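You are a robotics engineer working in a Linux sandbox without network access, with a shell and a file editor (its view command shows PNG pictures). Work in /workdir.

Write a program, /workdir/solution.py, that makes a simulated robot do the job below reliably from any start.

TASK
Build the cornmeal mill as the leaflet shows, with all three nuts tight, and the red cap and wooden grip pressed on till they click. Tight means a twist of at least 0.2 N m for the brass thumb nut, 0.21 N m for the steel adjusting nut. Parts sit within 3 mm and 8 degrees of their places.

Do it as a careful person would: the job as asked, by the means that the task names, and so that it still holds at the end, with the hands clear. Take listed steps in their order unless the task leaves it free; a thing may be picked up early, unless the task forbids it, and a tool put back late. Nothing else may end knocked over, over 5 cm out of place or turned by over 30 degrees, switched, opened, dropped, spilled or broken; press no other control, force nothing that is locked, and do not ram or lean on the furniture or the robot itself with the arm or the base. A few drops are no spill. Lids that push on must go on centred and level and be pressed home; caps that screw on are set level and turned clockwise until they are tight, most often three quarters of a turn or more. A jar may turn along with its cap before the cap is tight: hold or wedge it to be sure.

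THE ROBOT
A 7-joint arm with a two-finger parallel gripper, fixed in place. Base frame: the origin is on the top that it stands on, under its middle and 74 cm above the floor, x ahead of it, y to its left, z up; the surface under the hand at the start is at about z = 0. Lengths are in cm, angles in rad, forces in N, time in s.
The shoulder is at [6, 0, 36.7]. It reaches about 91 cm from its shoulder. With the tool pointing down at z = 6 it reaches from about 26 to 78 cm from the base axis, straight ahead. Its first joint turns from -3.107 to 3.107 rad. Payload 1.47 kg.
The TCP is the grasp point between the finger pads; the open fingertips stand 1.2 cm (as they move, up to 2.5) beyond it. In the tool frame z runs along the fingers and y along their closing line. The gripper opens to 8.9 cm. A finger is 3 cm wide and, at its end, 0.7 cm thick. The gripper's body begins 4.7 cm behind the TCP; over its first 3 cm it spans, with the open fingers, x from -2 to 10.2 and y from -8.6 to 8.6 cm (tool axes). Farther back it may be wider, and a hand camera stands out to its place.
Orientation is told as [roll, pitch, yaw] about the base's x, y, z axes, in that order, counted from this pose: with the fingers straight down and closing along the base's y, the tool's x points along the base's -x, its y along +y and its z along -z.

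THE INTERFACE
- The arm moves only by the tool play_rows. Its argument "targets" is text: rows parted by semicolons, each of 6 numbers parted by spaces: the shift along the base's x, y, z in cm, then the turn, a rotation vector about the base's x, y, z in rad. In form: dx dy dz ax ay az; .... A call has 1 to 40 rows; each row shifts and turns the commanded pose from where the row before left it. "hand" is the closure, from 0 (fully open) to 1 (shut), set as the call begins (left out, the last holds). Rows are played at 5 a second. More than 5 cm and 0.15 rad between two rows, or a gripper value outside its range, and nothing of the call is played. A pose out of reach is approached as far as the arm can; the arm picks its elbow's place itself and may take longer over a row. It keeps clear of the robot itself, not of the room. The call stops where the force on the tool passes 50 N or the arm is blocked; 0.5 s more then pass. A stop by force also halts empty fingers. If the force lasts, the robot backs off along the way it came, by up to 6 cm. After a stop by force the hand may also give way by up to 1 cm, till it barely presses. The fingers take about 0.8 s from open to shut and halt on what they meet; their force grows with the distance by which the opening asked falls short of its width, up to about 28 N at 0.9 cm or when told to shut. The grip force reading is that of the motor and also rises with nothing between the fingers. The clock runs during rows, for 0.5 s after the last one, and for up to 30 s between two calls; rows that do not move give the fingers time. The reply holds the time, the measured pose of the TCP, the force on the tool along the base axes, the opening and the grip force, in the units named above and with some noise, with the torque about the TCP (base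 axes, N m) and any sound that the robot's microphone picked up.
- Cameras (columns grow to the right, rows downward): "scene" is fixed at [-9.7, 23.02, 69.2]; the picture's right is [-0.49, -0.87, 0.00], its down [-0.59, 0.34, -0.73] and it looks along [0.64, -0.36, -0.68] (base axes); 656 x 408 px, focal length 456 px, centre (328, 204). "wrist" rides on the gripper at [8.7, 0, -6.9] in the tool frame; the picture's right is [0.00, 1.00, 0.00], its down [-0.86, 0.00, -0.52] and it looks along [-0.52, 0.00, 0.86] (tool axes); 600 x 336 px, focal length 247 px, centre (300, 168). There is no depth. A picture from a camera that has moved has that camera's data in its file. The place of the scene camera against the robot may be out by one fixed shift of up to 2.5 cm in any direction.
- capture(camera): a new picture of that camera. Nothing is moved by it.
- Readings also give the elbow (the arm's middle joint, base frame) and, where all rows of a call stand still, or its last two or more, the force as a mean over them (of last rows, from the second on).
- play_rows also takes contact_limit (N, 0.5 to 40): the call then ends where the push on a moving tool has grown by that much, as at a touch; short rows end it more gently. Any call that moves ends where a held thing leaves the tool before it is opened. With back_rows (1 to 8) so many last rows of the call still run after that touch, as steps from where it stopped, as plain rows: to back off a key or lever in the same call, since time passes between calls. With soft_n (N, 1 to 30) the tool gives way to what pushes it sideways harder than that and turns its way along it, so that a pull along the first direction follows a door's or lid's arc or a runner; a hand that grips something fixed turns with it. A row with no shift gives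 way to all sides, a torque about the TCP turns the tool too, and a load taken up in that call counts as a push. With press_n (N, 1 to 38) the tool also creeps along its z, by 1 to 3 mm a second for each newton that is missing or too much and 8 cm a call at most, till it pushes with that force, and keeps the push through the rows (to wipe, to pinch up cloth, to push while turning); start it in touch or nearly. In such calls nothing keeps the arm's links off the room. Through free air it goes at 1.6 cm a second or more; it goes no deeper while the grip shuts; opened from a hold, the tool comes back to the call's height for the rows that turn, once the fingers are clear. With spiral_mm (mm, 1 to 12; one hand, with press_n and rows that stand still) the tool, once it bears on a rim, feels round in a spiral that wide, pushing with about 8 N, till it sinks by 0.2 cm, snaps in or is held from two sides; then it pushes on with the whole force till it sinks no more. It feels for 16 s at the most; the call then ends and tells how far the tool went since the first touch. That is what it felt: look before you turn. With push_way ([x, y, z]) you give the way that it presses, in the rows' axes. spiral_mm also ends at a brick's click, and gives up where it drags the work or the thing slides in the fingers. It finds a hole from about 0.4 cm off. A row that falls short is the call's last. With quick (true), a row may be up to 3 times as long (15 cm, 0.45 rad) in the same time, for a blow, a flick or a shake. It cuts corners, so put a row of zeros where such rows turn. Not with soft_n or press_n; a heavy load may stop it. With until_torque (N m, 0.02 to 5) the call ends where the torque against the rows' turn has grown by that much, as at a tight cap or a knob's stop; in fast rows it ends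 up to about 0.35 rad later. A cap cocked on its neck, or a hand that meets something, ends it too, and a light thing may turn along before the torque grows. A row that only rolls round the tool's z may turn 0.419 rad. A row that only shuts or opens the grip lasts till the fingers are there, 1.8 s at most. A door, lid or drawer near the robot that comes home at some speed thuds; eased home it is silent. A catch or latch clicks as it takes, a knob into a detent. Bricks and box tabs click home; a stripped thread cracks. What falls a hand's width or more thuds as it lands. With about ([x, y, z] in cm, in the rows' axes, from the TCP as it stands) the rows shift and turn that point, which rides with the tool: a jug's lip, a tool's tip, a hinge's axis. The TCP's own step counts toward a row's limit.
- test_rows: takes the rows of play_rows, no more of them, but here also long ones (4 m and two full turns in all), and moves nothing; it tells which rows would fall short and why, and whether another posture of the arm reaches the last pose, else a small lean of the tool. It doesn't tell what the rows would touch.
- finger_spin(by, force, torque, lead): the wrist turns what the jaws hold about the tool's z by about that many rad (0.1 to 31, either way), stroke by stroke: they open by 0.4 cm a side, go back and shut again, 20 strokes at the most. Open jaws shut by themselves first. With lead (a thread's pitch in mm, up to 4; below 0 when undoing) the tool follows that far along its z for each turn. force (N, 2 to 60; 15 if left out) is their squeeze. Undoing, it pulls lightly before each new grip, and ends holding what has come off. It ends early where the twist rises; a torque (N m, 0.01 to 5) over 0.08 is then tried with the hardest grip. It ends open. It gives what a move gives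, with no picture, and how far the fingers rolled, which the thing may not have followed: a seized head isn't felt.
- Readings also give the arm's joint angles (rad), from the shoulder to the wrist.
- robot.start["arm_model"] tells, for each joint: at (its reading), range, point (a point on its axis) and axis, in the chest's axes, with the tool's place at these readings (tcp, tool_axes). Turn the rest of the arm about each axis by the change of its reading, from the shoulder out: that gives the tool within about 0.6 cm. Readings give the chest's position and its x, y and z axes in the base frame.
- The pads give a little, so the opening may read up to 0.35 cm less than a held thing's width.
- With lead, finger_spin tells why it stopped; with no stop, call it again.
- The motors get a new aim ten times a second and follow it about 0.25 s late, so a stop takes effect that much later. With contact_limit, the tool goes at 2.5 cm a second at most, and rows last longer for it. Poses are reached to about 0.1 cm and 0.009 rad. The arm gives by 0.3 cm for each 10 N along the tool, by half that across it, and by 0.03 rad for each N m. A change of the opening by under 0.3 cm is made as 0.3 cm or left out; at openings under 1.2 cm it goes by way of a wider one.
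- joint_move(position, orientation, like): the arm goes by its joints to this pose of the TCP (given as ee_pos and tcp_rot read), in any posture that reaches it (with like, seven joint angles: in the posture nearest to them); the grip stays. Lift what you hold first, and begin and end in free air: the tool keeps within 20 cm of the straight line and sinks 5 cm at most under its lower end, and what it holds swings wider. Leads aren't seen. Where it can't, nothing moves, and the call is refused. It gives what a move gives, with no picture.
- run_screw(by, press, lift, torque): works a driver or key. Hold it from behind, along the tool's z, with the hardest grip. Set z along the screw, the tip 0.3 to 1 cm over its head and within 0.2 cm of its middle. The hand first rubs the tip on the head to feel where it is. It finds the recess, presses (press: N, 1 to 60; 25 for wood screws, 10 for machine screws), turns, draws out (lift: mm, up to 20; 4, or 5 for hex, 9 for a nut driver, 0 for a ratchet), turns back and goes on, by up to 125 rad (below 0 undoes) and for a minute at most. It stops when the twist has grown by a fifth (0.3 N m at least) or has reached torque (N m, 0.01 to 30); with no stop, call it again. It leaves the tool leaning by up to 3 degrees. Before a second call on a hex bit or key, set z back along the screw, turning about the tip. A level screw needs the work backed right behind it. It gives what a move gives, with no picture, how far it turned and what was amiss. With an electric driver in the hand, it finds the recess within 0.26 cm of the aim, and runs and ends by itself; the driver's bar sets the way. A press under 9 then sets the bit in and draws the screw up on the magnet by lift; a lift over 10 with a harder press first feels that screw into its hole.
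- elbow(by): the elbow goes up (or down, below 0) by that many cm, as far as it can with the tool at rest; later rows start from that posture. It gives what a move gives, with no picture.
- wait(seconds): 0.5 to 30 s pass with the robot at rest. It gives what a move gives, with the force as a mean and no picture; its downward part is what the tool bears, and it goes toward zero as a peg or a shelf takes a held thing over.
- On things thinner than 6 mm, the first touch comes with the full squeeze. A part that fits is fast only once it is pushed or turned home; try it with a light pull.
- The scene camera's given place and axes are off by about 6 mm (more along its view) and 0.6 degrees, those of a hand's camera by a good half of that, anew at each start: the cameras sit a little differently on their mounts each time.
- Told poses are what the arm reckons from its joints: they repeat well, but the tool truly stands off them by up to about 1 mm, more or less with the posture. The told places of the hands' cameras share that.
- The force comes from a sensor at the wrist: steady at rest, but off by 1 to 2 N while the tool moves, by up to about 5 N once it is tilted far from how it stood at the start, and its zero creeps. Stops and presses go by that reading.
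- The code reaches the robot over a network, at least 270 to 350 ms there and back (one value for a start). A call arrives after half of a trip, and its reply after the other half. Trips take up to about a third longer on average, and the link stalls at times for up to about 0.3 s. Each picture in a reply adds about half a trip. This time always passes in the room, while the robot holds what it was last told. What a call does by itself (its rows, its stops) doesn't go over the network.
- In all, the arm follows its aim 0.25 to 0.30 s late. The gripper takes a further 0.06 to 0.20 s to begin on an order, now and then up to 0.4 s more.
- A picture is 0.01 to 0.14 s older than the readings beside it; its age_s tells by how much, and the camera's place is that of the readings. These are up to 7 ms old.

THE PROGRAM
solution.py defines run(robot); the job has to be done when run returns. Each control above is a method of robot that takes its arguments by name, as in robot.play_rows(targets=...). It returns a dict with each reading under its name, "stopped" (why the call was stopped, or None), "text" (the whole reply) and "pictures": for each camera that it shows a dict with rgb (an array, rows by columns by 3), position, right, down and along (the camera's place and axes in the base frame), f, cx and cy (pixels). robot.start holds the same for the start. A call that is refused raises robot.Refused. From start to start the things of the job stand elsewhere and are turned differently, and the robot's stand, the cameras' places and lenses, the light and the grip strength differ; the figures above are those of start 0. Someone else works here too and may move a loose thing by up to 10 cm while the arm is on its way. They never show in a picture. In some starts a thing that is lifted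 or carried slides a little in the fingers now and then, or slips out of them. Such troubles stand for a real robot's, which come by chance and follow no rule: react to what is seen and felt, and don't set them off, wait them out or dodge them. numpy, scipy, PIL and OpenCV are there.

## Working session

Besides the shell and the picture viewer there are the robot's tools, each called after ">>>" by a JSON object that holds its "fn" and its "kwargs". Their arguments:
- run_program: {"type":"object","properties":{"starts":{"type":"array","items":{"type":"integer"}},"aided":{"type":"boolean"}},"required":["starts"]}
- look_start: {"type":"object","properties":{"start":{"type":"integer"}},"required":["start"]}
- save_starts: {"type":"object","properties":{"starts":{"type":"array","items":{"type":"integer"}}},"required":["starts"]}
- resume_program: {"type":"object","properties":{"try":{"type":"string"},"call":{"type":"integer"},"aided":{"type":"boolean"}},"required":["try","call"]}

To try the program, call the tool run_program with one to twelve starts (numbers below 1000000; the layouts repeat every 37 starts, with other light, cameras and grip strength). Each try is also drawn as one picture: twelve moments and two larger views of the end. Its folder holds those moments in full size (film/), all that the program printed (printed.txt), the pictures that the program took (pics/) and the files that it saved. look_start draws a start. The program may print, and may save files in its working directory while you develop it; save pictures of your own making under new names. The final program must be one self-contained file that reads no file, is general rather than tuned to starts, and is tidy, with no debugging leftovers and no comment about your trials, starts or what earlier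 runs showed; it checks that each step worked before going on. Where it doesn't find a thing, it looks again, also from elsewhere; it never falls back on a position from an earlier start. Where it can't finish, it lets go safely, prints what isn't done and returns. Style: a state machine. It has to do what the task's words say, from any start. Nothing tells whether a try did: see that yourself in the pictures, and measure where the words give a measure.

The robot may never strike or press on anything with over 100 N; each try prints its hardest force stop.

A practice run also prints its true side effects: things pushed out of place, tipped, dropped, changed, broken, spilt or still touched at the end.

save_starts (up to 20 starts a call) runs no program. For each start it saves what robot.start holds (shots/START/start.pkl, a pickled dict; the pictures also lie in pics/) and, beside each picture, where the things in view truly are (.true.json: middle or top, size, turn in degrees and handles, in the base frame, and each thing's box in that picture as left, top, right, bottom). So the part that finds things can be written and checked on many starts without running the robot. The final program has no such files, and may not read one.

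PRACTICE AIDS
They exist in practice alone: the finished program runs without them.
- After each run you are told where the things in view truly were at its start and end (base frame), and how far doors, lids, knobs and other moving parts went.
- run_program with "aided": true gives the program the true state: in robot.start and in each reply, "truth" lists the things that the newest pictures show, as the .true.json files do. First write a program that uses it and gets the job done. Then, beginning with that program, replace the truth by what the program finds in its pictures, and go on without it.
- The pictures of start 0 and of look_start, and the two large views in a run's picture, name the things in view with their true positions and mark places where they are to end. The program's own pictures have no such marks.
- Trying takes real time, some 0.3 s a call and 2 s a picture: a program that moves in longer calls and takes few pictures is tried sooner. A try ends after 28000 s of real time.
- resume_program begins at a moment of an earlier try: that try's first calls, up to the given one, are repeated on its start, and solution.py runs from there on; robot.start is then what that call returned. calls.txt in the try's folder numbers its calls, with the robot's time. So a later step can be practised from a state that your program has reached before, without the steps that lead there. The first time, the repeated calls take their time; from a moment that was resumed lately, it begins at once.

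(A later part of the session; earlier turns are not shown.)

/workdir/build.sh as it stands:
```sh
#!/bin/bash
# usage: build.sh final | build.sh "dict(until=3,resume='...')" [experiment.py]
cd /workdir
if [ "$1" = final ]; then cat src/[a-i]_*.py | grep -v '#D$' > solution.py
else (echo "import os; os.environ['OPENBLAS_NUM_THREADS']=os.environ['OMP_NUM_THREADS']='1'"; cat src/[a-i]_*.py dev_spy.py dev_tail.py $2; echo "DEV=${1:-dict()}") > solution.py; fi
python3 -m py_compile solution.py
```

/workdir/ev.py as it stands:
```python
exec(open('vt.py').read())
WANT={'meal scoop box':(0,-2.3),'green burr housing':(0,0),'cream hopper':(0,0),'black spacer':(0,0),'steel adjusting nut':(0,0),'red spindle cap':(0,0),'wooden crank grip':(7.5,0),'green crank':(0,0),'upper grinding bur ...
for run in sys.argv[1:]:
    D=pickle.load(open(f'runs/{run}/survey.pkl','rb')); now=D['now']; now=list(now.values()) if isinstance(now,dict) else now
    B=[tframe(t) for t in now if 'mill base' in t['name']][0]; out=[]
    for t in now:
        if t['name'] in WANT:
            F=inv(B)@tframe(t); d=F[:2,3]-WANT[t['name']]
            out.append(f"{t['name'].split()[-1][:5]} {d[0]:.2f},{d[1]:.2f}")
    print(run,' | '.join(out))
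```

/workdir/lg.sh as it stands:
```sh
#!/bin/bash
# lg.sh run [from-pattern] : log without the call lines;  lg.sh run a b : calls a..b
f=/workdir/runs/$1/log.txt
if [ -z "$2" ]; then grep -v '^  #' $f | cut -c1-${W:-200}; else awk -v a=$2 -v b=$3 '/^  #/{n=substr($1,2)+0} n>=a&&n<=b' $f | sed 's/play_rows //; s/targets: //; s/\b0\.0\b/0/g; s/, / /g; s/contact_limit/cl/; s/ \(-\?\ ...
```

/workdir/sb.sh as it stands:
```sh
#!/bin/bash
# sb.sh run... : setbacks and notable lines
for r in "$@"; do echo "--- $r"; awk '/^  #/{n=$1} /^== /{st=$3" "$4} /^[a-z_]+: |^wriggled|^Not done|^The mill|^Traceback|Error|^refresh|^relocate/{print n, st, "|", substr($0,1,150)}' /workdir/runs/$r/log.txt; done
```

>>> {"fn": "run_program", "kwargs": {"starts": [38,37,39,41,46,48,49,50], "aided": true}}

```text
start 38: the program ran to its end; ended at 1780 s after 966 calls; force stops 0; side effects: none; picture: runs/052_start38/film.png
truly, at the start (base frame, cm): cornmeal mill base middle [43.0, 29.7, 10.3], turned 2.0 degrees; meal scoop box middle [25.8, 26.6, 1.8], turned 0.0 degrees; steel dowel middle [11.0, 45.5, 2.2], turned 0.0 degrees; steel dowel middle [16.0, 45.5, 2.2], turned 0.0 degrees; lower grinding burr middle [11.5, 37.5, 1.3], turned 0.0 degrees; bronze bearing middle [19.0, 37.5, 0.9], turned 0.0 degrees; upper grinding burr middle [26.2, 43.0, 4.7], turned 0.0 degrees; green burr housing middle [69.5, 44.0, 3.3], turned 0.0 degrees; cream hopper middle [77.2, 33.5, 2.5], turned 0.0 degrees; green crank middle [74.0, 22.8, 2.2], turned 0.0 degrees; black spacer middle [20.7, 6.1, 0.5], turned -34.0 degrees; brass thumb nut middle [11.0, 30.0, 1.3], turned 0.0 degrees; brass thumb nut middle [18.0, 30.0, 1.3], turned 0.0 degrees; steel adjusting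 nut middle [18.0, 23.0, 1.1], turned 0.0 degrees; red spindle cap middle [63.0, 26.5, 1.3], turned 0.0 degrees; wooden crank grip middle [64.0, 34.0, 2.8], turned 0.0 degrees
truly, at the end (base frame, cm): cornmeal mill base middle [43.0, 29.8, 10.3], turned 2.0 degrees; meal scoop box middle [43.1, 28.2, 2.6], turned 2.0 degrees; upper grinding burr middle [43.0, 31.5, 12.4], turned 4.0 degrees; green burr housing middle [43.0, 31.5, 9.1], turned 2.0 degrees; cream hopper middle [43.0, 31.6, 13.1], turned 46.0 degrees; green crank middle [46.5, 31.6, 17.4], turned 2.0 degrees; black spacer middle [42.9, 31.6, 17.2], turned -22.0 degrees; brass thumb nut middle [50.4, 31.7, 7.8], turned -71.0 degrees; brass thumb nut middle [35.5, 31.3, 7.8], turned 64.0 degrees; steel adjusting nut middle [43.0, 31.5, 18.4], turned -173.0 degrees; red spindle cap middle [43.0, 31.5, 20.4], turned -33.0 degrees; wooden crank grip middle [50.5, 31.7, 19.2], turned 5.0 degrees; mill leaflet middle [45.0, 59.8, 13.3], turned 0.0 degrees; speckled enamel tray middle [19.0, 34.0, 0.8], turned 0.0 degrees; pale yellow enamel tray middle [71.0, 34.0, 0.6], turned 0.0 degrees

start 37: the program ran to its end; ended at 1766 s after 945 calls; force stops 0; side effects: none; picture: runs/052_start37/film.png
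truly, at the start (base frame, cm): cornmeal mill base middle [55.3, -7.3, 10.3], turned -55.0 degrees; meal scoop box middle [36.2, 0.3, 1.8], turned -46.0 degrees; steel dowel middle [39.4, 24.1, 2.2], turned -46.0 degrees; steel dowel middle [42.9, 20.5, 2.2], turned -46.0 degrees; lower grinding burr middle [34.0, 18.2, 1.3], turned -46.0 degrees; bronze bearing middle [39.3, 12.8, 0.9], turned -46.0 degrees; upper grinding burr middle [48.2, 11.5, 4.7], turned -46.0 degrees; green burr housing middle [80.3, -18.0, 3.3], turned -45.0 degrees; cream hopper middle [78.3, -30.9, 2.5], turned -45.0 degrees; green crank middle [65.8, -34.1, 2.2], turned 146.0 degrees; black spacer middle [23.3, 8.4, 0.9], turned -46.0 degrees; brass thumb nut middle [28.3, 13.3, 1.3], turned -46.0 degrees; brass thumb nut middle [33.2, 8.3, 1.3], turned -46.0 degrees; steel adjusting nut middle [26.3, 2.4, 1.1], turned 155.0 degrees; red spindle cap middle [63.3, -25.8, 1.3], turned -45.0 degrees; wooden crank grip middle [69.3, -21.2, 2.8], turned -45.0 degrees
truly, at the end (base frame, cm): cornmeal mill base middle [55.3, -7.3, 10.3], turned -55.0 degrees; meal scoop box middle [54.0, -8.4, 2.6], turned -55.0 degrees; upper grinding burr middle [56.8, -6.3, 12.4], turned -115.0 degrees; green burr housing middle [56.8, -6.3, 9.1], turned -55.0 degrees; cream hopper middle [56.9, -6.2, 13.1], turned 4.0 degrees; green crank middle [58.8, -9.2, 17.4], turned -57.0 degrees; black spacer middle [56.8, -6.3, 17.2], turned -95.0 degrees; brass thumb nut middle [61.0, -12.5, 7.8], turned 23.0 degrees; brass thumb nut middle [52.5, -0.2, 7.8], turned 94.0 degrees; steel adjusting nut middle [56.8, -6.3, 18.4], turned -73.0 degrees; red spindle cap middle [56.8, -6.3, 20.4], turned -55.0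 degrees; wooden crank grip middle [61.0, -12.5, 19.2], turned -23.0 degrees; mill leaflet middle [74.1, 10.4, 13.3], turned -45.0 degrees; speckled enamel tray middle [36.7, 10.4, 0.8], turned -46.0 degrees; pale yellow enamel tray middle [74.2, -26.2, 0.6], turned -45.0 degrees

start 39: the program ran to its end; ended at 1975 s after 1056 calls; force stops 0; side effects: none; picture: runs/052_start39/film.png
truly, at the start (base frame, cm): cornmeal mill base middle [48.4, 28.0, 10.3], turned 101.0 degrees; meal scoop box middle [30.8, 21.6, 1.8], turned 0.0 degrees; steel dowel middle [16.0, 40.5, 2.2], turned 0.0 degrees; steel dowel middle [21.0, 40.5, 2.2], turned 0.0 degrees; lower grinding burr middle [16.5, 32.5, 1.3], turned 0.0 degrees; bronze bearing middle [24.0, 32.5, 0.9], turned 0.0 degrees; upper grinding burr middle [31.2, 38.0, 4.7], turned 0.0 degrees; green burr housing middle [74.5, 39.0, 3.3], turned 0.0 degrees; cream hopper middle [82.2, 28.5, 2.5], turned 0.0 degrees; green crank middle [73.2, 2.2, 1.8], turned 152.0 degrees; black spacer middle [16.0, 18.0, 0.9], turned 0.0 degrees; brass thumb nut middle [16.0, 25.0, 1.3], turned 0.0 degrees; brass thumb nut middle [23.0, 25.0, 1.3], turned 0.0 degrees; steel adjusting nut middle [23.0, 18.0, 1.1], turned 0.0 degrees; red spindle cap middle [68.0, 21.5, 1.3], turned 0.0 degrees; wooden crank grip middle [69.0, 29.0, 2.8], turned 0.0 degrees
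truly, at the end (base frame, cm): cornmeal mill base middle [48.4, 28.0, 10.3], turned 101.0 degrees; meal scoop box middle [50.1, 28.3, 2.6], turned 101.0 degrees; upper grinding burr middle [46.6, 27.7, 12.4], turned -138.0 degrees; green burr housing middle [46.7, 27.8, 9.1], turned 101.0 degrees; cream hopper middle [46.7, 27.8, 13.1], turned 56.0 degrees; green crank middle [46.0, 31.2, 17.4], turned 100.0 degrees; black spacer middle [46.6, 27.6, 17.2], turned 42.0 degrees; brass thumb nut middle [45.2, 35.1, 7.8], turned 44.0 degrees; brass thumb nut middle [48.1, 20.3, 7.8], turned -135.0 degrees; steel adjusting nut middle [46.6, 27.7, 18.4], turned -71.0 degrees; red spindle cap middle [46.6, 27.7, 20.4], turned 41.0 degrees; wooden crank grip middle [45.3, 35.1, 19.2], turned 9.0 degrees; mill leaflet middle [50.0, 54.7, 13.3], turned 0.0 degrees; speckled enamel tray middle [24.0, 29.0, 0.8], turned 0.0 degrees; pale yellow enamel tray middle [76.0, 29.0, 0.6], turned 0.0 degrees

start 41: the program ran to its end; ended at 1741 s after 961 calls; force stops 0; side effects: none; picture: runs/052_start41/film.png
truly, at the start (base frame, cm): cornmeal mill base middle [50.5, 31.0, 10.3], turned -113.0 degrees; meal scoop box middle [30.8, 26.6, 1.8], turned 0.0 degrees; lower grinding burr middle [16.5, 37.5, 1.3], turned 0.0 degrees; bronze bearing middle [24.0, 37.5, 0.9], turned 0.0 degrees; upper grinding burr middle [31.2, 43.0, 4.7], turned 0.0 degrees; green burr housing middle [74.8, 43.9, 3.3], turned 0.0 degrees; cream hopper middle [82.5, 33.4, 2.5], turned 0.0 degrees; green crank middle [79.0, 12.2, 1.8], turned -178.0 degrees; black spacer middle [24.0, 11.9, 0.5], turned -171.0 degrees; brass thumb nut middle [16.0, 30.0, 1.3],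 turned 0.0 degrees; brass thumb nut middle [23.0, 30.0, 1.3], turned 0.0 degrees; steel adjusting nut middle [23.0, 23.0, 1.1], turned 0.0 degrees; red spindle cap middle [68.3, 26.3, 1.3], turned 0.0 degrees; wooden crank grip middle [69.3, 33.8, 2.8], turned 0.0 degrees
truly, at the end (base frame, cm): cornmeal mill base middle [50.5, 31.0, 10.3], turned -113.0 degrees; meal scoop box middle [49.1, 31.7, 2.6], turned -113.0 degrees; upper grinding burr middle [52.2, 30.3, 12.4], turned -50.0 degrees; green burr housing middle [52.2, 30.4, 9.1], turned -113.0 degrees; cream hopper middle [52.3, 30.3, 13.1], turned 97.0 degrees; green crank middle [50.8, 27.1, 17.4], turned -113.0 degrees; black spacer middle [52.2, 30.3, 17.2], turned -168.0 degrees; brass thumb nut middle [49.2, 23.4, 7.8], turned -125.0 degrees; brass thumb nut middle [55.1, 37.2, 7.8], turned 128.0 degrees; steel adjusting nut middle [52.1, 30.3, 18.4], turned -38.0 degrees; red spindle cap middle [52.1, 30.3, 20.4], turned -69.0 degrees; wooden crank grip middle [49.3, 23.4, 19.2], turned -8.0 degrees; mill leaflet middle [50.0, 59.7, 13.3], turned 0.0 degrees; pale yellow enamel tray middle [76.3, 33.9, 0.6], turned 0.0 degrees; speckled enamel tray middle [24.0, 34.0, 0.8], turned 0.0 degrees

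start 46: the program ran to its end; ended at 1619 s after 888 calls; force stops 0; side effects: none; picture: runs/052_start46/film.png
truly, at the start (base frame, cm): cornmeal mill base middle [50.6, 31.7, 10.3], turned -8.0 degrees; meal scoop box middle [30.8, 26.6, 1.8], turned 0.0 degrees; steel dowel middle [16.0, 45.5, 2.2], turned 0.0 degrees; steel dowel middle [21.0, 45.5, 2.2], turned 0.0 degrees; lower grinding burr middle [16.5, 37.5, 1.3], turned 0.0 degrees; bronze bearing middle [24.0, 37.5, 0.9], turned 0.0 degrees; upper grinding burr middle [31.2, 43.0, 4.7], turned 0.0 degrees; green burr housing middle [74.5, 44.0, 3.3], turned 0.0 degrees; cream hopper middle [82.2, 33.5, 2.5], turned 0.0 degrees; green crank middle [79.9, 9.9, 1.8], turned -54.0 degrees; black spacer middle [16.0, 23.0, 0.9], turned 0.0 degrees; brass thumb nut middle [16.0, 30.0, 1.3], turned 0.0 degrees; brass thumb nut middle [23.0, 30.0, 1.3], turned 0.0 degrees; steel adjusting nut middle [23.7, 21.0, 1.1], turned -79.0 degrees; red spindle cap middle [68.0, 26.5, 1.3], turned 0.0 degrees; wooden crank grip middle [69.0, 34.0, 2.8], turned 0.0 degrees
truly, at the end (base frame, cm): cornmeal mill base middle [50.6, 31.7, 10.3], turned -8.0 degrees; meal scoop box middle [50.5, 30.0, 2.6], turned -8.0 degrees; upper grinding burr middle [50.9, 33.4, 12.4], turned -125.0 degrees; green burr housing middle [51.0, 33.3, 9.1], turned -8.0 degrees; cream hopper middle [51.0, 33.3, 13.1], turned 98.0 degrees; green crank middle [54.4, 32.9, 17.4], turned -8.0 degrees; black spacer middle [50.8, 33.4, 17.2], turned 12.0 degrees; brass thumb nut middle [43.4, 34.4, 7.8], turned 176.0 degrees; brass thumb nut middle [58.3, 32.4, 7.8], turned -4.0 degrees; steel adjusting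 nut middle [50.9, 33.4, 18.4], turned 14.0 degrees; red spindle cap middle [50.9, 33.4, 20.4], turned -53.0 degrees; wooden crank grip middle [58.3, 32.3, 19.2], turned 37.0 degrees; mill leaflet middle [50.0, 59.7, 13.3], turned 0.0 degrees; pale yellow enamel tray middle [76.0, 34.0, 0.6], turned 0.0 degrees; speckled enamel tray middle [24.0, 34.0, 0.8], turned 0.0 degrees

start 48: the program ran to its end; ended at 1896 s after 1005 calls; force stops 0; side effects: none; picture: runs/052_start48/film.png
truly, at the start (base frame, cm): cornmeal mill base middle [49.7, 30.2, 10.3], turned 14.0 degrees; meal scoop box middle [30.8, 26.6, 1.8], turned 0.0 degrees; steel dowel middle [16.0, 45.5, 2.2], turned 0.0 degrees; steel dowel middle [21.0, 45.5, 2.2], turned 0.0 degrees; lower grinding burr middle [16.5, 37.5, 1.3], turned 0.0 degrees; bronze bearing middle [24.0, 37.5, 0.9], turned 0.0 degrees; upper grinding burr middle [31.2, 43.0, 4.7], turned 0.0 degrees; green burr housing middle [74.5, 44.0, 3.3], turned 0.0 degrees; cream hopper middle [82.2, 33.5, 2.5], turned 0.0 degrees; green crank middle [74.5, 8.5, 1.8], turned -30.0 degrees; black spacer middle [16.0, 23.0, 0.9], turned 0.0 degrees; brass thumb nut middle [16.0, 30.0, 1.3], turned 0.0 degrees; brass thumb nut middle [23.0, 30.0, 1.3], turned 0.0 degrees; steel adjusting nut middle [25.9, 6.7, 0.7], turned 23.0 degrees; red spindle cap middle [68.0, 26.5, 1.3], turned 0.0 degrees; wooden crank grip middle [69.0, 34.0, 2.8], turned 0.0 degrees
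truly, at the end (base frame, cm): cornmeal mill base middle [49.7, 30.2, 10.3], turned 14.0 degrees; meal scoop box middle [50.2, 28.4, 2.6], turned 14.0 degrees; upper grinding burr middle [49.3, 31.9, 12.4], turned -44.0 degrees; green burr housing middle [49.3, 31.8, 9.1], turned -166.0 degrees; cream hopper middle [49.3, 31.8, 13.1], turned 74.0 degrees; green crank middle [52.7, 32.7, 17.4], turned 13.0 degrees; black spacer middle [49.2, 31.9, 17.2], turned 125.0 degrees; brass thumb nut middle [56.5, 33.7, 7.8], turned 59.0 degrees; brass thumb nut middle [42.0, 30.0, 7.8], turned 179.0 degrees; steel adjusting nut middle [49.3, 31.8, 18.4], turned -136.0 degrees; red spindle cap middle [49.3, 31.8, 20.4], turned -61.0 degrees; wooden crank grip middle [56.6, 33.6, 19.2], turned 0.0 degrees; mill leaflet middle [50.0, 59.7, 13.3], turned 0.0 degrees; speckled enamel tray middle [24.0, 34.0, 0.8], turned 0.0 degrees; pale yellow enamel tray middle [76.0, 34.0, 0.6], turned 0.0 degrees

start 49: the program ran to its end; ended at 1812 s after 947 calls; force stops 0; side effects: none; picture: runs/052_start49/film.png
truly, at the start (base frame, cm): cornmeal mill base middle [56.2, -7.1, 10.3], turned -35.0 degrees; meal scoop box middle [36.0, 0.4, 1.8], turned -45.0 degrees; steel dowel middle [39.1, 24.2, 2.2], turned -45.0 degrees; steel dowel middle [42.6, 20.6, 2.2], turned -45.0 degrees; lower grinding burr middle [33.7, 18.2, 1.3], turned -45.0 degrees; bronze bearing middle [39.0, 12.9, 0.9], turned -45.0 degrees; upper grinding burr middle [47.9, 11.6, 4.7], turned -45.0 degrees; green burr housing middle [80.3, -18.0, 3.3], turned -45.0 degrees; cream hopper middle [78.3, -30.9, 2.5], turned -45.0 degrees; green crank middle [57.7, -43.0, 1.8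], turned -94.0 degrees; black spacer middle [19.2, -2.2, 0.5], turned 158.0 degrees; brass thumb nut middle [28.0, 13.3, 1.3], turned -45.0 degrees; brass thumb nut middle [32.9, 8.3, 1.3], turned -45.0 degrees; steel adjusting nut middle [28.0, 3.4, 1.1], turned -45.0 degrees; red spindle cap middle [63.3, -25.8, 1.3], turned -45.0 degrees; wooden crank grip middle [69.3, -21.2, 2.8], turned -45.0 degrees
truly, at the end (base frame, cm): cornmeal mill base middle [56.2, -7.1, 10.3], turned -35.0 degrees; meal scoop box middle [55.3, -8.5, 2.6], turned -35.0 degrees; upper grinding burr middle [57.2, -5.6, 12.4], turned -92.0 degrees; green burr housing middle [57.2, -5.6, 9.1], turned -35.0 degrees; cream hopper middle [57.2, -5.6, 13.1], turned 10.0 degrees; green crank middle [60.0, -7.7, 17.4], turned -36.0 degrees; black spacer middle [57.1, -5.6, 17.2], turned 142.0 degrees; brass thumb nut middle [63.3, -9.9, 7.8], turned -141.0 degrees; brass thumb nut middle [51.0, -1.4, 7.8], turned 40.0 degrees; steel adjusting nut middle [57.2, -5.7, 18.4], turned 110.0 degrees; red spindle cap middle [57.2, -5.7, 20.4], turned -50.0 degrees; wooden crank grip middle [63.3, -10.0, 19.2], turned -19.0 degrees; mill leaflet middle [74.1, 10.4, 13.3], turned -45.0 degrees; speckled enamel tray middle [36.5, 10.4, 0.8], turned -45.0 degrees; pale yellow enamel tray middle [74.2, -26.2, 0.6], turned -45.0 degrees

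start 50: the program ran to its end; ended at 1754 s after 953 calls; force stops 0; side effects: none; picture: runs/052_start50/film.png
truly, at the start (base frame, cm): cornmeal mill base middle [49.0, -8.1, 10.3], turned 27.0 degrees; meal scoop box middle [32.9, 3.8, 1.8], turned -35.0 degrees; steel dowel middle [31.5, 27.7, 2.2], turned -35.0 degrees; steel dowel middle [35.6, 24.9, 2.2], turned -35.0 degrees; lower grinding burr middle [27.3, 20.9, 1.3], turned -35.0 degrees; bronze bearing middle [33.5, 16.6, 0.9], turned -35.0 degrees; upper grinding burr middle [42.5, 17.0, 4.7], turned -35.0 degrees; green burr housing middle [76.7, -14.5, 3.3], turned -45.0 degrees; cream hopper middle [74.7, -27.4, 2.5], turned -45.0 degrees; green crank middle [55.5, -35.6, 1.8], turned 179.0 degrees; black spacer middle [18.7, 9.2, 0.9], turned -35.0 degrees; brass thumb nut middle [22.6, 15.0, 1.3], turned -35.0 degrees; brass thumb nut middle [28.4, 11.0, 1.3], turned -35.0 degrees; steel adjusting nut middle [24.4, 5.2, 1.1], turned -35.0 degrees; red spindle cap middle [59.8, -22.3, 1.3], turned -45.0 degrees; wooden crank grip middle [65.8, -17.7, 2.8], turned -45.0 degrees
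truly, at the end (base frame, cm): cornmeal mill base middle [49.0, -8.1, 10.3], turned 27.0 degrees; meal scoop box middle [49.8, -9.6, 2.6], turned 27.0 degrees; upper grinding burr middle [48.1, -6.5, 12.4], turned 149.0 degrees; green burr housing middle [48.2, -6.6, 9.1], turned -153.0 degrees; cream hopper middle [48.1, -6.6, 13.1], turned 43.0 degrees; green crank middle [51.3, -4.9, 17.4], turned 27.0 degrees; black spacer middle [48.1, -6.5, 17.2], turned -76.0 degrees; brass thumb nut middle [54.9, -3.1, 7.8], turned 82.0 degrees; brass thumb nut middle [41.5, -10.0, 7.8], turned -68.0 degrees; steel adjusting nut middle [48.2, -6.5, 18.4], turned 2.0 degrees; red spindle cap middle [48.2, -6.5, 20.4], turned 27.0 degrees; wooden crank grip middle [54.8, -3.1, 19.2], turned -18.0 degrees; mill leaflet middle [70.8, 14.0, 13.3], turned -45.0 degrees; speckled enamel tray middle [31.5, 13.7, 0.8], turned -35.0 degrees; pale yellow enamel tray middle [70.7, -22.6, 0.6], turned -45.0 degrees
```

```bash
cd /workdir; R=$(ls runs | grep ^052); ./sb.sh $R; python3 ev.py $R | sed 's/| burr[^|]*| beari[^|]*| burr[^|]*//' | cut -c1-200; for r in $R; do echo $r $(grep '^trim\|^twists' runs/$r/log.txt | awk '/^trim/{print} /^twists/{print $(NF-2), $(NF-1)}' | tr '\n' ' '); done
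```

```text
--- 052_start37
#230 lower burr | wriggled 17.21878311953526 16.730995291264197
#842 adjusting nut | line_up: the crank was not in line
#945   | The mill is built.
--- 052_start38
#264 bearing  | wriggled 17.068634073296476 16.657748014342534
#299 upper burr | wriggled 9.672314951668197 9.176349050265289
#316 housing  | approach: the housing is not where it was
#861 adjusting nut | line_up: the crank was not in line
#966   | The mill is built.
--- 052_start39
#250 bearing  | aim: the arm was stopped on its way (stopped in row 7: the held thing left the tool; the commanded pose is now the measured one)
#289 bearing  | wriggled 17.03581785355776 16.604496457133983
#329 upper burr | wriggled 8.403206712244419 8.093217619956643
#512 thumb nut | park: the arm was stopped on its way (stopped in row 4: the held thing left the tool; the commanded pose is now the measured one)
#536 thumb nut | park: there is no clear way
#754 spacer  | drag: the spacer was out of reach
#922 adjusting nut | line_up: the crank was not in line
#953 adjusting nut | line_up: the crank was not in line
#1056   | The mill is built.
--- 052_start41
#226 lower burr | wriggled 17.160539407705528 16.746973318806916
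#857 adjusting nut | line_up: the crank was not in line
#961   | The mill is built.
--- 052_start46
#337 thumb nut | approach: the thumb nut is not where it was
#687 spacer  | wriggled 17.108370794945287 16.80844797570748
#888   | The mill is built.
--- 052_start48
#269 bearing  | wriggled 16.424610063184968 16.143756720932284
#274 bearing  | wriggled 8.383756720932286 7.972814972917842
#900 adjusting nut | line_up: the crank was not in line
#1005   | The mill is built.
--- 052_start49
#726 spacer  | wriggled 17.062255117164575 16.7317495756249
#947   | The mill is built.
--- 052_start50
#226 lower burr | wriggled 17.218407050985245 16.72793795208577
#953   | The mill is built.
052_start37 box 0.16,0.00 | housi 0.04,0.05 | hoppe 0.02,0.19 | crank 0.17,0.15 | space 0.04,0.05 | nut 0.04,0.05 | cap 0.04,0.05 | grip 0.03,-0.06
052_start38 box 0.04,0.10 | housi 0.06,-0.05 | hoppe 0.06,0.05 | crank 0.16,-0.07 | space -0.04,0.05 | nut 0.06,-0.05 | cap 0.06,-0.05 | grip 0.06,-0.11
052_start39 box -0.03,-0.03 | housi 0.13,-0.04 | hoppe 0.13,-0.04 | crank 0.20,0.05 | space -0.05,0.09 | nut 0.05,0.07 | cap 0.05,0.07 | grip 0.06,-0.06
052_start41 box -0.10,0.14 | housi -0.11,0.05 | hoppe -0.06,0.18 | crank 0.07,0.05 | space -0.02,0.09 | nut 0.02,-0.00 | cap 0.02,-0.00 | grip -0.04,0.11
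052_start46 box 0.14,0.00 | housi 0.17,-0.11 | hoppe 0.17,-0.11 | crank 0.20,-0.03 | space -0.04,-0.04 | nut 0.06,-0.02 | cap 0.06,-0.02 | grip 0.04,-0.08
052_start48 box 0.05,-0.17 | housi -0.00,-0.10 | hoppe -0.00,-0.10 | crank 0.12,0.01 | space -0.07,0.02 | nut -0.00,-0.10 | cap -0.00,-0.10 | grip 0.02,-0.12
052_start49 box 0.07,0.04 | housi -0.04,0.05 | hoppe -0.04,0.05 | crank 0.06,-0.00 | space -0.12,-0.01 | nut 0.02,-0.03 | cap 0.02,-0.03 | grip -0.02,-0.05
052_start50 box 0.03,0.00 | housi -0.03,-0.05 | hoppe -0.12,-0.00 | crank 0.10,0.06 | space -0.08,0.08 | nut 0.01,0.04 | cap 0.01,0.04 | grip -0.06,0.07
052_start37 0.31 0.34] 0.3 0.34] 0.3 0.31] 0.33 0.35] trim -0.36
052_start38 0.31 0.35] 0.33 0.36] 0.29 0.33] 0.31 0.37] trim 0.13
052_start39 0.3 0.33] 0.3 0.31] 0.3 0.31] 0.33 0.37] 0.27 0.31] trim -0.21
052_start41 0.31 0.36] 0.31 0.32] 0.3 0.38] 0.29 0.31] trim 0.04
052_start46 0.31 0.33] 0.3 ] 0.33 0.34] trim 0.05
052_start48 0.36 0.37] 0.32 0.36] 0.3 0.33] 0.27 0.34] trim -0.06
052_start49 0.3 0.31] 0.29 0.35] 0.3 0.31] trim -0.01
052_start50 0.3 0.34] 0.31 0.36] 0.3 0.35] trim -0.22
```

```bash
cd /workdir && W=260 ./lg.sh 052_start39 470 560 | grep -v 'capture$\| wait \|saved' | sed 's/M \[[^]]*\]//; s/ t[0-9.]* / /; s/{like: [^}]*}//; s/ F \[[^]]*\]//; s/\] \[[-0-9. ]*\]  o/] o/' | cut -c1-170 | awk '!/^  #/ || /\|\|/ || /stopped/'
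```

```text
  #472 {(20 [0 0 -.037 0 0 -2.356]) until_torque: .14} -> [48.01 20.28 9.69] o 2.55 28.1    || nut[48.1 20.3 7.8] y7 t0 z6.9
  #473 {(4 [0 0 0]) hand: .5730337078651686} -> [48.12 20.26 9.71] o 3.77 0    || nut[48.1 20.3 7.8] y6 t0 z6.9
  #477 {(20 [0 0 -.037 0 0 -2.356]) until_torque: .14} -> [48.06 20.3 9.73] o 2.52 28.5  stopped in row 20: the torque grew by the amount asked; the commanded pose is now
== tighten thumb nut
  #482 {(1 [0 0 0 0 0 -.04])} -> [48.11 20.3 10.03] o 2.59 27.9    || nut[48.1 20.3 7.8] y-127 t0 z6.9
  #483 {(1 [0 0 0 0 0 -.04])} -> [48.11 20.3 10.03] o 2.59 27.8    || nut[48.1 20.3 7.8] y-129 t0 z6.9
  #484 {(1 [0 0 0 0 0 -.04])} -> [48.11 20.3 10.03] o 2.59 27.9    || nut[48.1 20.3 7.8] y-130 t0 z6.9
  #487 {(1 [0 0 0 0 0 -.04])} -> [48.1 20.3 10.02] o 2.55 28.0    || nut[48.1 20.3 7.8] y-131 t0 z6.9
  #492 {(1 [0 0 0 0 0 -.04])} -> [48.08 20.31 10.02] o 2.52 27.7    || nut[48.1 20.3 7.8] y-133 t0 z6.9
  #493 {(1 [0 0 0 0 0 -.04])} -> [48.07 20.31 10.02] o 2.52 27.4    || nut[48.1 20.3 7.8] y-134 t0 z6.9
  #494 {(1 [0 0 0 0 0 -.04])} -> [48.08 20.3 10.02] o 2.52 28.2    || nut[48.1 20.3 7.8] y-135 t0 z6.9
twists [0.22 .22 .22 .3  .33] .1375000000000002
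  #495 {(4 [0 0 0]) hand: .5730337078651686} -> [48.08 20.3 10.01] o 3.77 0    || nut[48.1 20.3 7.8] y-136 t0 z6.9
== advance thumb nut
== choose thumb nut
== approach thumb nut
confirm thumb nut .82 [ .032 -.032 -.   ] 0
confirm thumb nut .78 [-0.033 -.007 -.   ] 0
== grasp thumb nut
  #508 {(4 [0 0 0]) hand: 1.0} -> [16.63 25.26 3.48] o 2.59 28.0    || nut[16.1 24.9 1.3] y0 t0 z0.4
held .6 [0.083 .    .003] [ .    -.002 -.001]
  #511 {(6 [0 0 3.0])} -> [16.63 25.23 6.46] o 2.59 27.5    || nut[16.0 24.9 4.3] y0 t0 z3.4
== park thumb nut
true hold ('brass thumb nut' array([-0.03  .02  .  ]) 0)
  #512 {(4 [0.01 .017 11.979 -0 -.002 -.003])} -> [16.6 25.19 17.32] o 0 22.5  stopped in row 4: the held thing left the tool; the commanded pose is now the measured one 
park: the arm was stopped on its way (stopped in row 4: the held thing left the tool; the commanded pose is now the measured one)
== recover thumb nut
== choose thumb nut
== seek thumb nut
== choose thumb nut
== approach thumb nut
confirm thumb nut .81 [-0.006 -.04  -.   ] 0
confirm thumb nut .79 [-0.    -.009 -.   ] 0
== grasp thumb nut
  #533 {(4 [0 0 0]) hand: 1.0} -> [16.66 25.28 3.52] o 2.52 28.4    || nut[16.2 24.8 1.3] y0 t1 z0.4
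held .62 [ .085 -.005 -.033] [-0.001 -.002  .004]
  #536 {(6 [0 0 3.0])} -> [16.62 25.21 6.45] o 2.52 27.2    || nut[16.1 24.7 4.3] y0 t1 z3.3
== park thumb nut
true hold ('brass thumb nut' array([-0.02 -.01  .05]) 1)
park: there is no clear way
== recover thumb nut
  #537 {(5 [-0.01 -.035 1.965 .001 .002 .001]) cl: 8} -> [16.63 25.26 8.4] o 2.52 28.2    || nut[16.2 24.8 6.2] y0 t1 z5.3
== park thumb nut
true hold ('brass thumb nut' array([ .07  .04 -.  ]) 1)
  #538 {(4 [-0.019 -.02 10.048 -.001 -0 -0])} -> [16.62 25.17 18.44] o 2.52 27.9    || nut[16.1 24.7 16.2] y0 t1 z15.3
  #539 joint_move  -> [30.61 37.6 18.45] o 2.52 28.3 [0.962 .309 .038 2.047 -.028 1.031 -.033]   || nut[30.3 37.0 16.3] y15 t1 z15.4
  #540 {(4 [0.014 .02 -11.992 -0 0 0])} -> [30.57 37.67 6.48] o 2.52 27.6    || nut[30.2 37.1 4.3] y15 t1 z3.4
track .72 .72 [ .001  .007 -.001 -.006  .015  .002] 
  #543 {(6 [0 0 -2.7]) cl: 5} -> [30.53 37.62 3.78] o 2.52 28.0    || nut[30.2 37.1 1.6] y15 t1 z0.7
  #544 {(8 [0 0 -.6]) cl: 3.5} -> [30.54 37.68 3.49] o 2.52 27.2  stopped in row 8: the force on the tool changed by as much as was asked; the commanded pose now lies on 
  #545 {(4 [0 0 0]) hand: .5730337078651686} -> [30.55 37.68 3.49] o 3.77 .2    || nut[30.2 37.1 1.3] y15 t0 z0.4
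== choose thumb nut
== approach thumb nut
confirm thumb nut .82 [ .057  .124 -.   ] 0
confirm thumb nut .83 [ .034 -.018 -.   ] 0
== grasp thumb nut
  #557 {(4 [0 0 0]) hand: 1.0} -> [30.29 37.18 3.36] o 2.59 27.9    || nut[30.3 37.2 1.3] y15 t0 z0.4
held .7 [ .025  .002 -.005] [ .001 -.003 -.   ]
  #560 {(7 [0 0 3.0])} -> [30.27 37.11 6.35] o 2.59 28.1    || nut[30.3 37.2 4.3] y15 t0 z3.4
== aim thumb nut
```

```bash
cd /workdir && sed -n 68,305p src/f_arm.py
```

```text
    def give(self, joints):
        """The matrix that tells how far a force moves the fingertips: a push from below also moves them outward."""
        tool, points, axes = self.forward(joints)
        levers = np.cross(axes, apply(tool, (0, 0, 2)) - points)
        return levers.T @ JOINT_GIVE @ levers + tool[:3, :3] @ TOOL_GIVE @ tool[:3, :3].T

    def links(self, joints):
        """The tool's pose, and the middles of balls of 5 cm radius that cover the forearm and the wrist."""
        tool, points, axes = self.forward(joints)
        forearm = points[5] - np.arange(0, 36, 3.0)[:, None] * axes[4]
        wrist = tool[:3, 3] - np.array([[21.0], [24.0], [27.0]]) * tool[:3, 2]
        return tool, np.vstack([forearm, wrist, (points[5] + wrist[1]) / 2])


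class Arm:
    """The robot's controls, in terms of poses. `aim` is the commanded pose, about which the tool wanders a little."""

    def __init__(self, robot):
        self.robot, self.reading, self.kinematics = robot, robot.start, Kinematics(robot.start)
        self.aim, self.correction, self.clicks = self.tool, np.eye(4), 0

    @property
    def tool(self):
        return pose(self.reading["ee_pos"], hand_axes(*self.reading["tcp_rot"][::-1]))

    @property
    def joints(self):
        return np.array(self.reading["joint angles"])

    @property
    def opening(self):
        return self.reading["opening"]

    @property
    def force(self):
        return np.array(self.reading["wrist_force"])

    @property
    def twist(self):
        return self.reading["moment"][2]

    def call(self, control, **arguments):
        """Works one of the robot's controls; tells why it was stopped or refused, if it was."""
        try:
            self.reading = getattr(self.robot, control)(**arguments)
        except self.robot.Refused as refusal:
            return f"{REFUSED}: {refusal}"
        self.clicks += "snap" in str(self.reading.get("heard"))
        return self.reading["stopped"] or self.reading.get(FELL_SHORT)

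    def play(self, rows, **options):
        """Plays up to 40 rows that lie on one line; tells why they were stopped, if they were."""
        text = ";".join(" ".join(f"{value:.5f}" for value in row) for row in rows)
        stopped = self.call("play_rows", targets=text, **options)
        whole, tool = np.sum(rows, 0), self.tool
        for part in (slice(0, 3), slice(3, 6)) if stopped else ():
            got = change_to(self.aim, tool)[part] @ whole[part] / max(1e-12, whole[part] @ whole[part])
            whole[part] *= np.clip(got, -0.5, 1.2)
        self.aim = nudged(self.aim, whole)
        unloaded = shifted(tool, -self.kinematics.give(self.joints) @ self.force)
        slack = change_to(self.aim, unloaded)
        if "now the measured one" in self.reading["text"] or norm(slack[:3]) > 2.5 or norm(slack[3:]) > 0.15:
            self.aim = tool
        elif "press_n" in options:
            self.aim = unloaded
        return stopped

    def line(self, target, step=2.0, turn=0.12, **options):
        whole = change_to(self.aim, target)
        count = min(40, max(1, math.ceil(max(norm(whole[:3]) / step, norm(whole[3:]) / turn))))
        return self.play([whole / count] * count, **options)

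    def shift(self, shift, step=2.0, **options):
        return self.line(shifted(self.aim, shift), step, **options)

    def press(self, place, most, floor, idle):
        """Pushes down along the upright line through `place`, by stages, till the tool has sunk to the height
        `floor`, something clicks, or it sinks no more under the force `most`. `idle` is the force reading without a
        touch."""
        clicks = self.clicks
        for _ in range(40):
            height, felt, give = self.tool[2, 3], self.force - idle, self.kinematics.give(self.joints)
            more = min(4.0, most - felt[2])
            target = shifted(place, -give @ np.r_[0.6 * felt[:2], max(0.0, felt[2]) + more])
            target[2, 3] = self.aim[2, 3] - more * give[2, 2]
            stopped = self.line(target, 0.08)
            rests = more < 2 and self.tool[2, 3] > height - 0.015
            if stopped or rests or self.clicks > clicks or self.tool[2, 3] < floor:
                break

    def turn(self, angle, step=0.4, sink=0.0, **options):
        """Turns the tool about the upright through it, counter-clockwise, as it sinks by `sink`."""
        count = min(40, max(1, math.ceil(abs(angle) / step)))
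        return self.play([np.array([0, 0, -sink, 0, 0, angle]) / count] * count, **options)

    def swing(self, target, joints):
        """Moves to a pose by the joints or, where the robot finds no such way, warily along the straight line."""
        angles = Rotation.from_matrix(target[:3, :3] @ DOWNWARD).as_euler("xyz")
        stopped = self.call("joint_move", position=target[:3, 3].tolist(), orientation=angles.tolist(),
                            like=joints.tolist())
        if stopped and stopped.startswith(REFUSED):
            return self.line(target, 3.0, contact_limit=10)
        self.aim = self.tool if stopped else target
        return stopped

    def unwind(self):
        """Turns the wrist away from its limit, and sets the elbow upright."""
        if abs(self.joints[2]) > 0.5:
            self.turn(math.copysign(1.8, self.joints[6]))
            self.call("elbow", by=25)

    def grip(self, opening):
        self.play([np.zeros(6)] * 4, hand=float(np.clip(1 - opening / WIDEST, 0, 1)))

    def rest(self, seconds=0.5):
        self.call("wait", seconds=seconds)

    def look(self):
        self.rest()
        return View(self.robot.capture(camera="wrist")["pictures"]["wrist"], self.opening, self.correction)


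class Pilot:
    """Keeps the arm clear of things. `load` is the held thing's shape with its pose in the tool's frame."""

    def __init__(self, arm, kinematics, world):
        self.arm, self.kinematics, self.world = arm, kinematics, world

    def obstacles(self, but=()):
        found = [(thing.kind.shape, thing.frame) for thing in self.world.things if thing not in but]
        return found + [(STAND, np.eye(4))] + [(WALL, thing.frame) for thing in self.world.all(LEAFLET)]

    @staticmethod
    def room(bodies, obstacles, cap=3.0, table=True):
        """The least gap, up to `cap`, between the bodies and the obstacles or the table."""
        for shape, frame in bodies:
            if table:
                cap = min(cap, float((shape.skin @ frame[2, :3]).min() + frame[2, 3]))
            for other, other_frame in obstacles:
                cap = gap(shape, frame, other, other_frame, cap)
                if cap < 0:
                    return cap
        return cap

    def arm_room(self, joints, obstacles, cap=3.0):
        balls = self.kinematics.links(joints)[1]
        return min(shape.distance(apply(inv(frame), balls), cap + 5) for shape, frame in obstacles
                   if shape is not STAND) - 5 if len(obstacles) > 1 else cap

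    def room_at(self, joints, opening, load, obstacles, cap=3.0, tool=None):
        tool = self.kinematics.forward(joints)[0] if tool is None else tool
        bodies = [(pads(opening), tool), (hand(opening), tool)] + ([(load[0], tool @ load[1])] if load else [])
        return min(self.room(bodies, obstacles, cap), self.arm_room(joints, obstacles, cap))

    def waypoints(self, first, second, level):
        """Postures from one posture to another, by the joints; with `level`, such that what is held stays upright."""
        kinematics, change = self.kinematics, second - first
        legs = math.ceil(max(abs(change[0]) / 1.2, np.abs(change).max() / (0.7 if level else 3.2), 0.1))
        postures = [first + change * leg / legs for leg in range(legs + 1)]
        ends = [kinematics.forward(joints)[0] for joints in (first, second)]
        for leg in range(1, legs if level else 1):
            tool = kinematics.forward(postures[leg])[0]
            turn = tool[:3, :3] @ ends[0][:3, :3].T
            axes = rot((0, 0, math.atan2(turn[1, 0] - turn[0, 1], turn[0, 0] + turn[1, 1]))) @ ends[0][:3, :3]
            place = (*tool[:2, 3], max(tool[2, 3], min(end[2, 3] for end in ends)))
            better = kinematics.solve(pose(place, axes), postures[leg])
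            if better is not None and np.abs(better - postures[leg]).max() < 0.9:
                postures[leg] = better
        return postures

    def route(self, start, goal, opening, load=None, but=()):
        """Postures that lead clear of all things from over one posture to over another, as low as can be; or None."""
        obstacles, forward = self.obstacles(but), self.kinematics.forward
        ends = [self.room_at(joints, opening, load, obstacles) for joints in (start, goal)]

        def clear(first, second, margin, straight=False):
            tool, shift = forward(first)[0], forward(second)[0][:3, 3] - forward(first)[0][:3, 3]
            count = int(max(norm(shift) / 1.5, np.abs(second - first).max() / 0.07)) + 2
            return all(self.room_at(first + share * (second - first), opening, load, obstacles, margin + 0.1,
                                    shifted(tool, share * shift) if straight else None) > margin
                       for share in np.arange(1, count + 1) * 0.618 % 1)

        def climb(joints, height):
            """Postures that lead up to a height: straight up, and then inward where the arm's reach ends."""
            tool = forward(joints)[0]
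            rise, inward = height - tool[2, 3], -rot((0, 0, bearing(tool[:3, 3])))[:, 0]
            if rise < 1:
                return [joints]
            for way in (0, 4, 8, 12, -4, -8):
                for seed in (joints, None):
                    top = self.kinematics.solve(shifted(tool, rise * UP + way * inward), seed)
                    if top is not None:
                        below = (self.kinematics.solve(shifted(tool, up * UP), joints) for up in np.arange(rise, 0, -3))
                        return [next((each for each in below if each is not None), joints), top] if way else [top]
            return None

        lowest = min(forward(joints)[0][2, 3] for joints in (start, goal))
        for height in lowest + np.arange(0, 40, 3.0):
            up, down = climb(start, height), climb(goal, height)
            if up is None or down is None:
                continue
            postures = up + self.waypoints(up[-1], down[-1], load is not None)[1:-1] + down[::-1]
            if (all(clear(*leg, 2.0) for leg in zip(postures, postures[1:]))
                    and (up[0] is start or clear(start, up[0], min(0.6, ends[0] - 0.2), True))
                    and (down[0] is goal or clear(down[0], goal, min(0.6, ends[1] - 0.2), True))):
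                return postures
        return None

    def travel(self, target, load=None, but=(), joints=None):
        """Takes the tool to a pose: straight up, across by the joints and straight down."""
        arm, forward = self.arm, self.kinematics.forward
        goal = self.kinematics.solve(target) if joints is None else joints
        for _ in range(3):
            start = arm.joints
            postures = None if goal is None else self.route(start, goal, round(arm.opening, 1), load, but)
            if postures is None:
                raise Setback("there is no clear way")
            stopped = postures[0] is not start and arm.line(forward(postures[0])[0], 3.0)
            if stopped or np.abs(arm.joints - postures[0]).max() < 0.3:
                break
        for posture in postures[1:]:
            stopped = stopped or arm.swing(forward(posture)[0], posture)
        stopped = stopped or (postures[-1] is not goal and arm.line(target, 3.0))
        if stopped:
            raise Setback(f"the arm was stopped on its way ({stopped})")

    def viewpoint(self, point, distance, twist=0.0, tilt=0.5, roll=0.0, aside=0.0, above=0.0):
        """A pose, with its posture, from which the camera looks at a point; or None if it is not free."""
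        axes = hand_axes(bearing(point) + PI + twist, tilt, roll)
        mount = axes @ CAMERA_MOUNT[:3]
        target = pose(point - mount @ [aside, -above, distance, 1], axes)
        joints = self.kinematics.solve(target, wrist=HANDY_WRIST)
        if joints is None or self.room_at(joints, WIDEST, None, self.obstacles()) < 2.5:
            return None
        return target, joints
```

```bash
cd /workdir && ./build.sh final && awk 'length>120 {print FNR}' solution.py; grep -n "DEBUG\|hook\|#D\|print(" solution.py; python3 -m pyflakes solution.py 2>&1 | head; wc -l solution.py; cp solution.py final_053.py; rm -rf src_052; cp -r src src_052
```

```text
1667:                print(f"{state}: {setback}")
2190:        print(f"Not done: {missing}." if missing else "The mill is built.")
python3.13: No module named pyflakes
2195 solution.py
```

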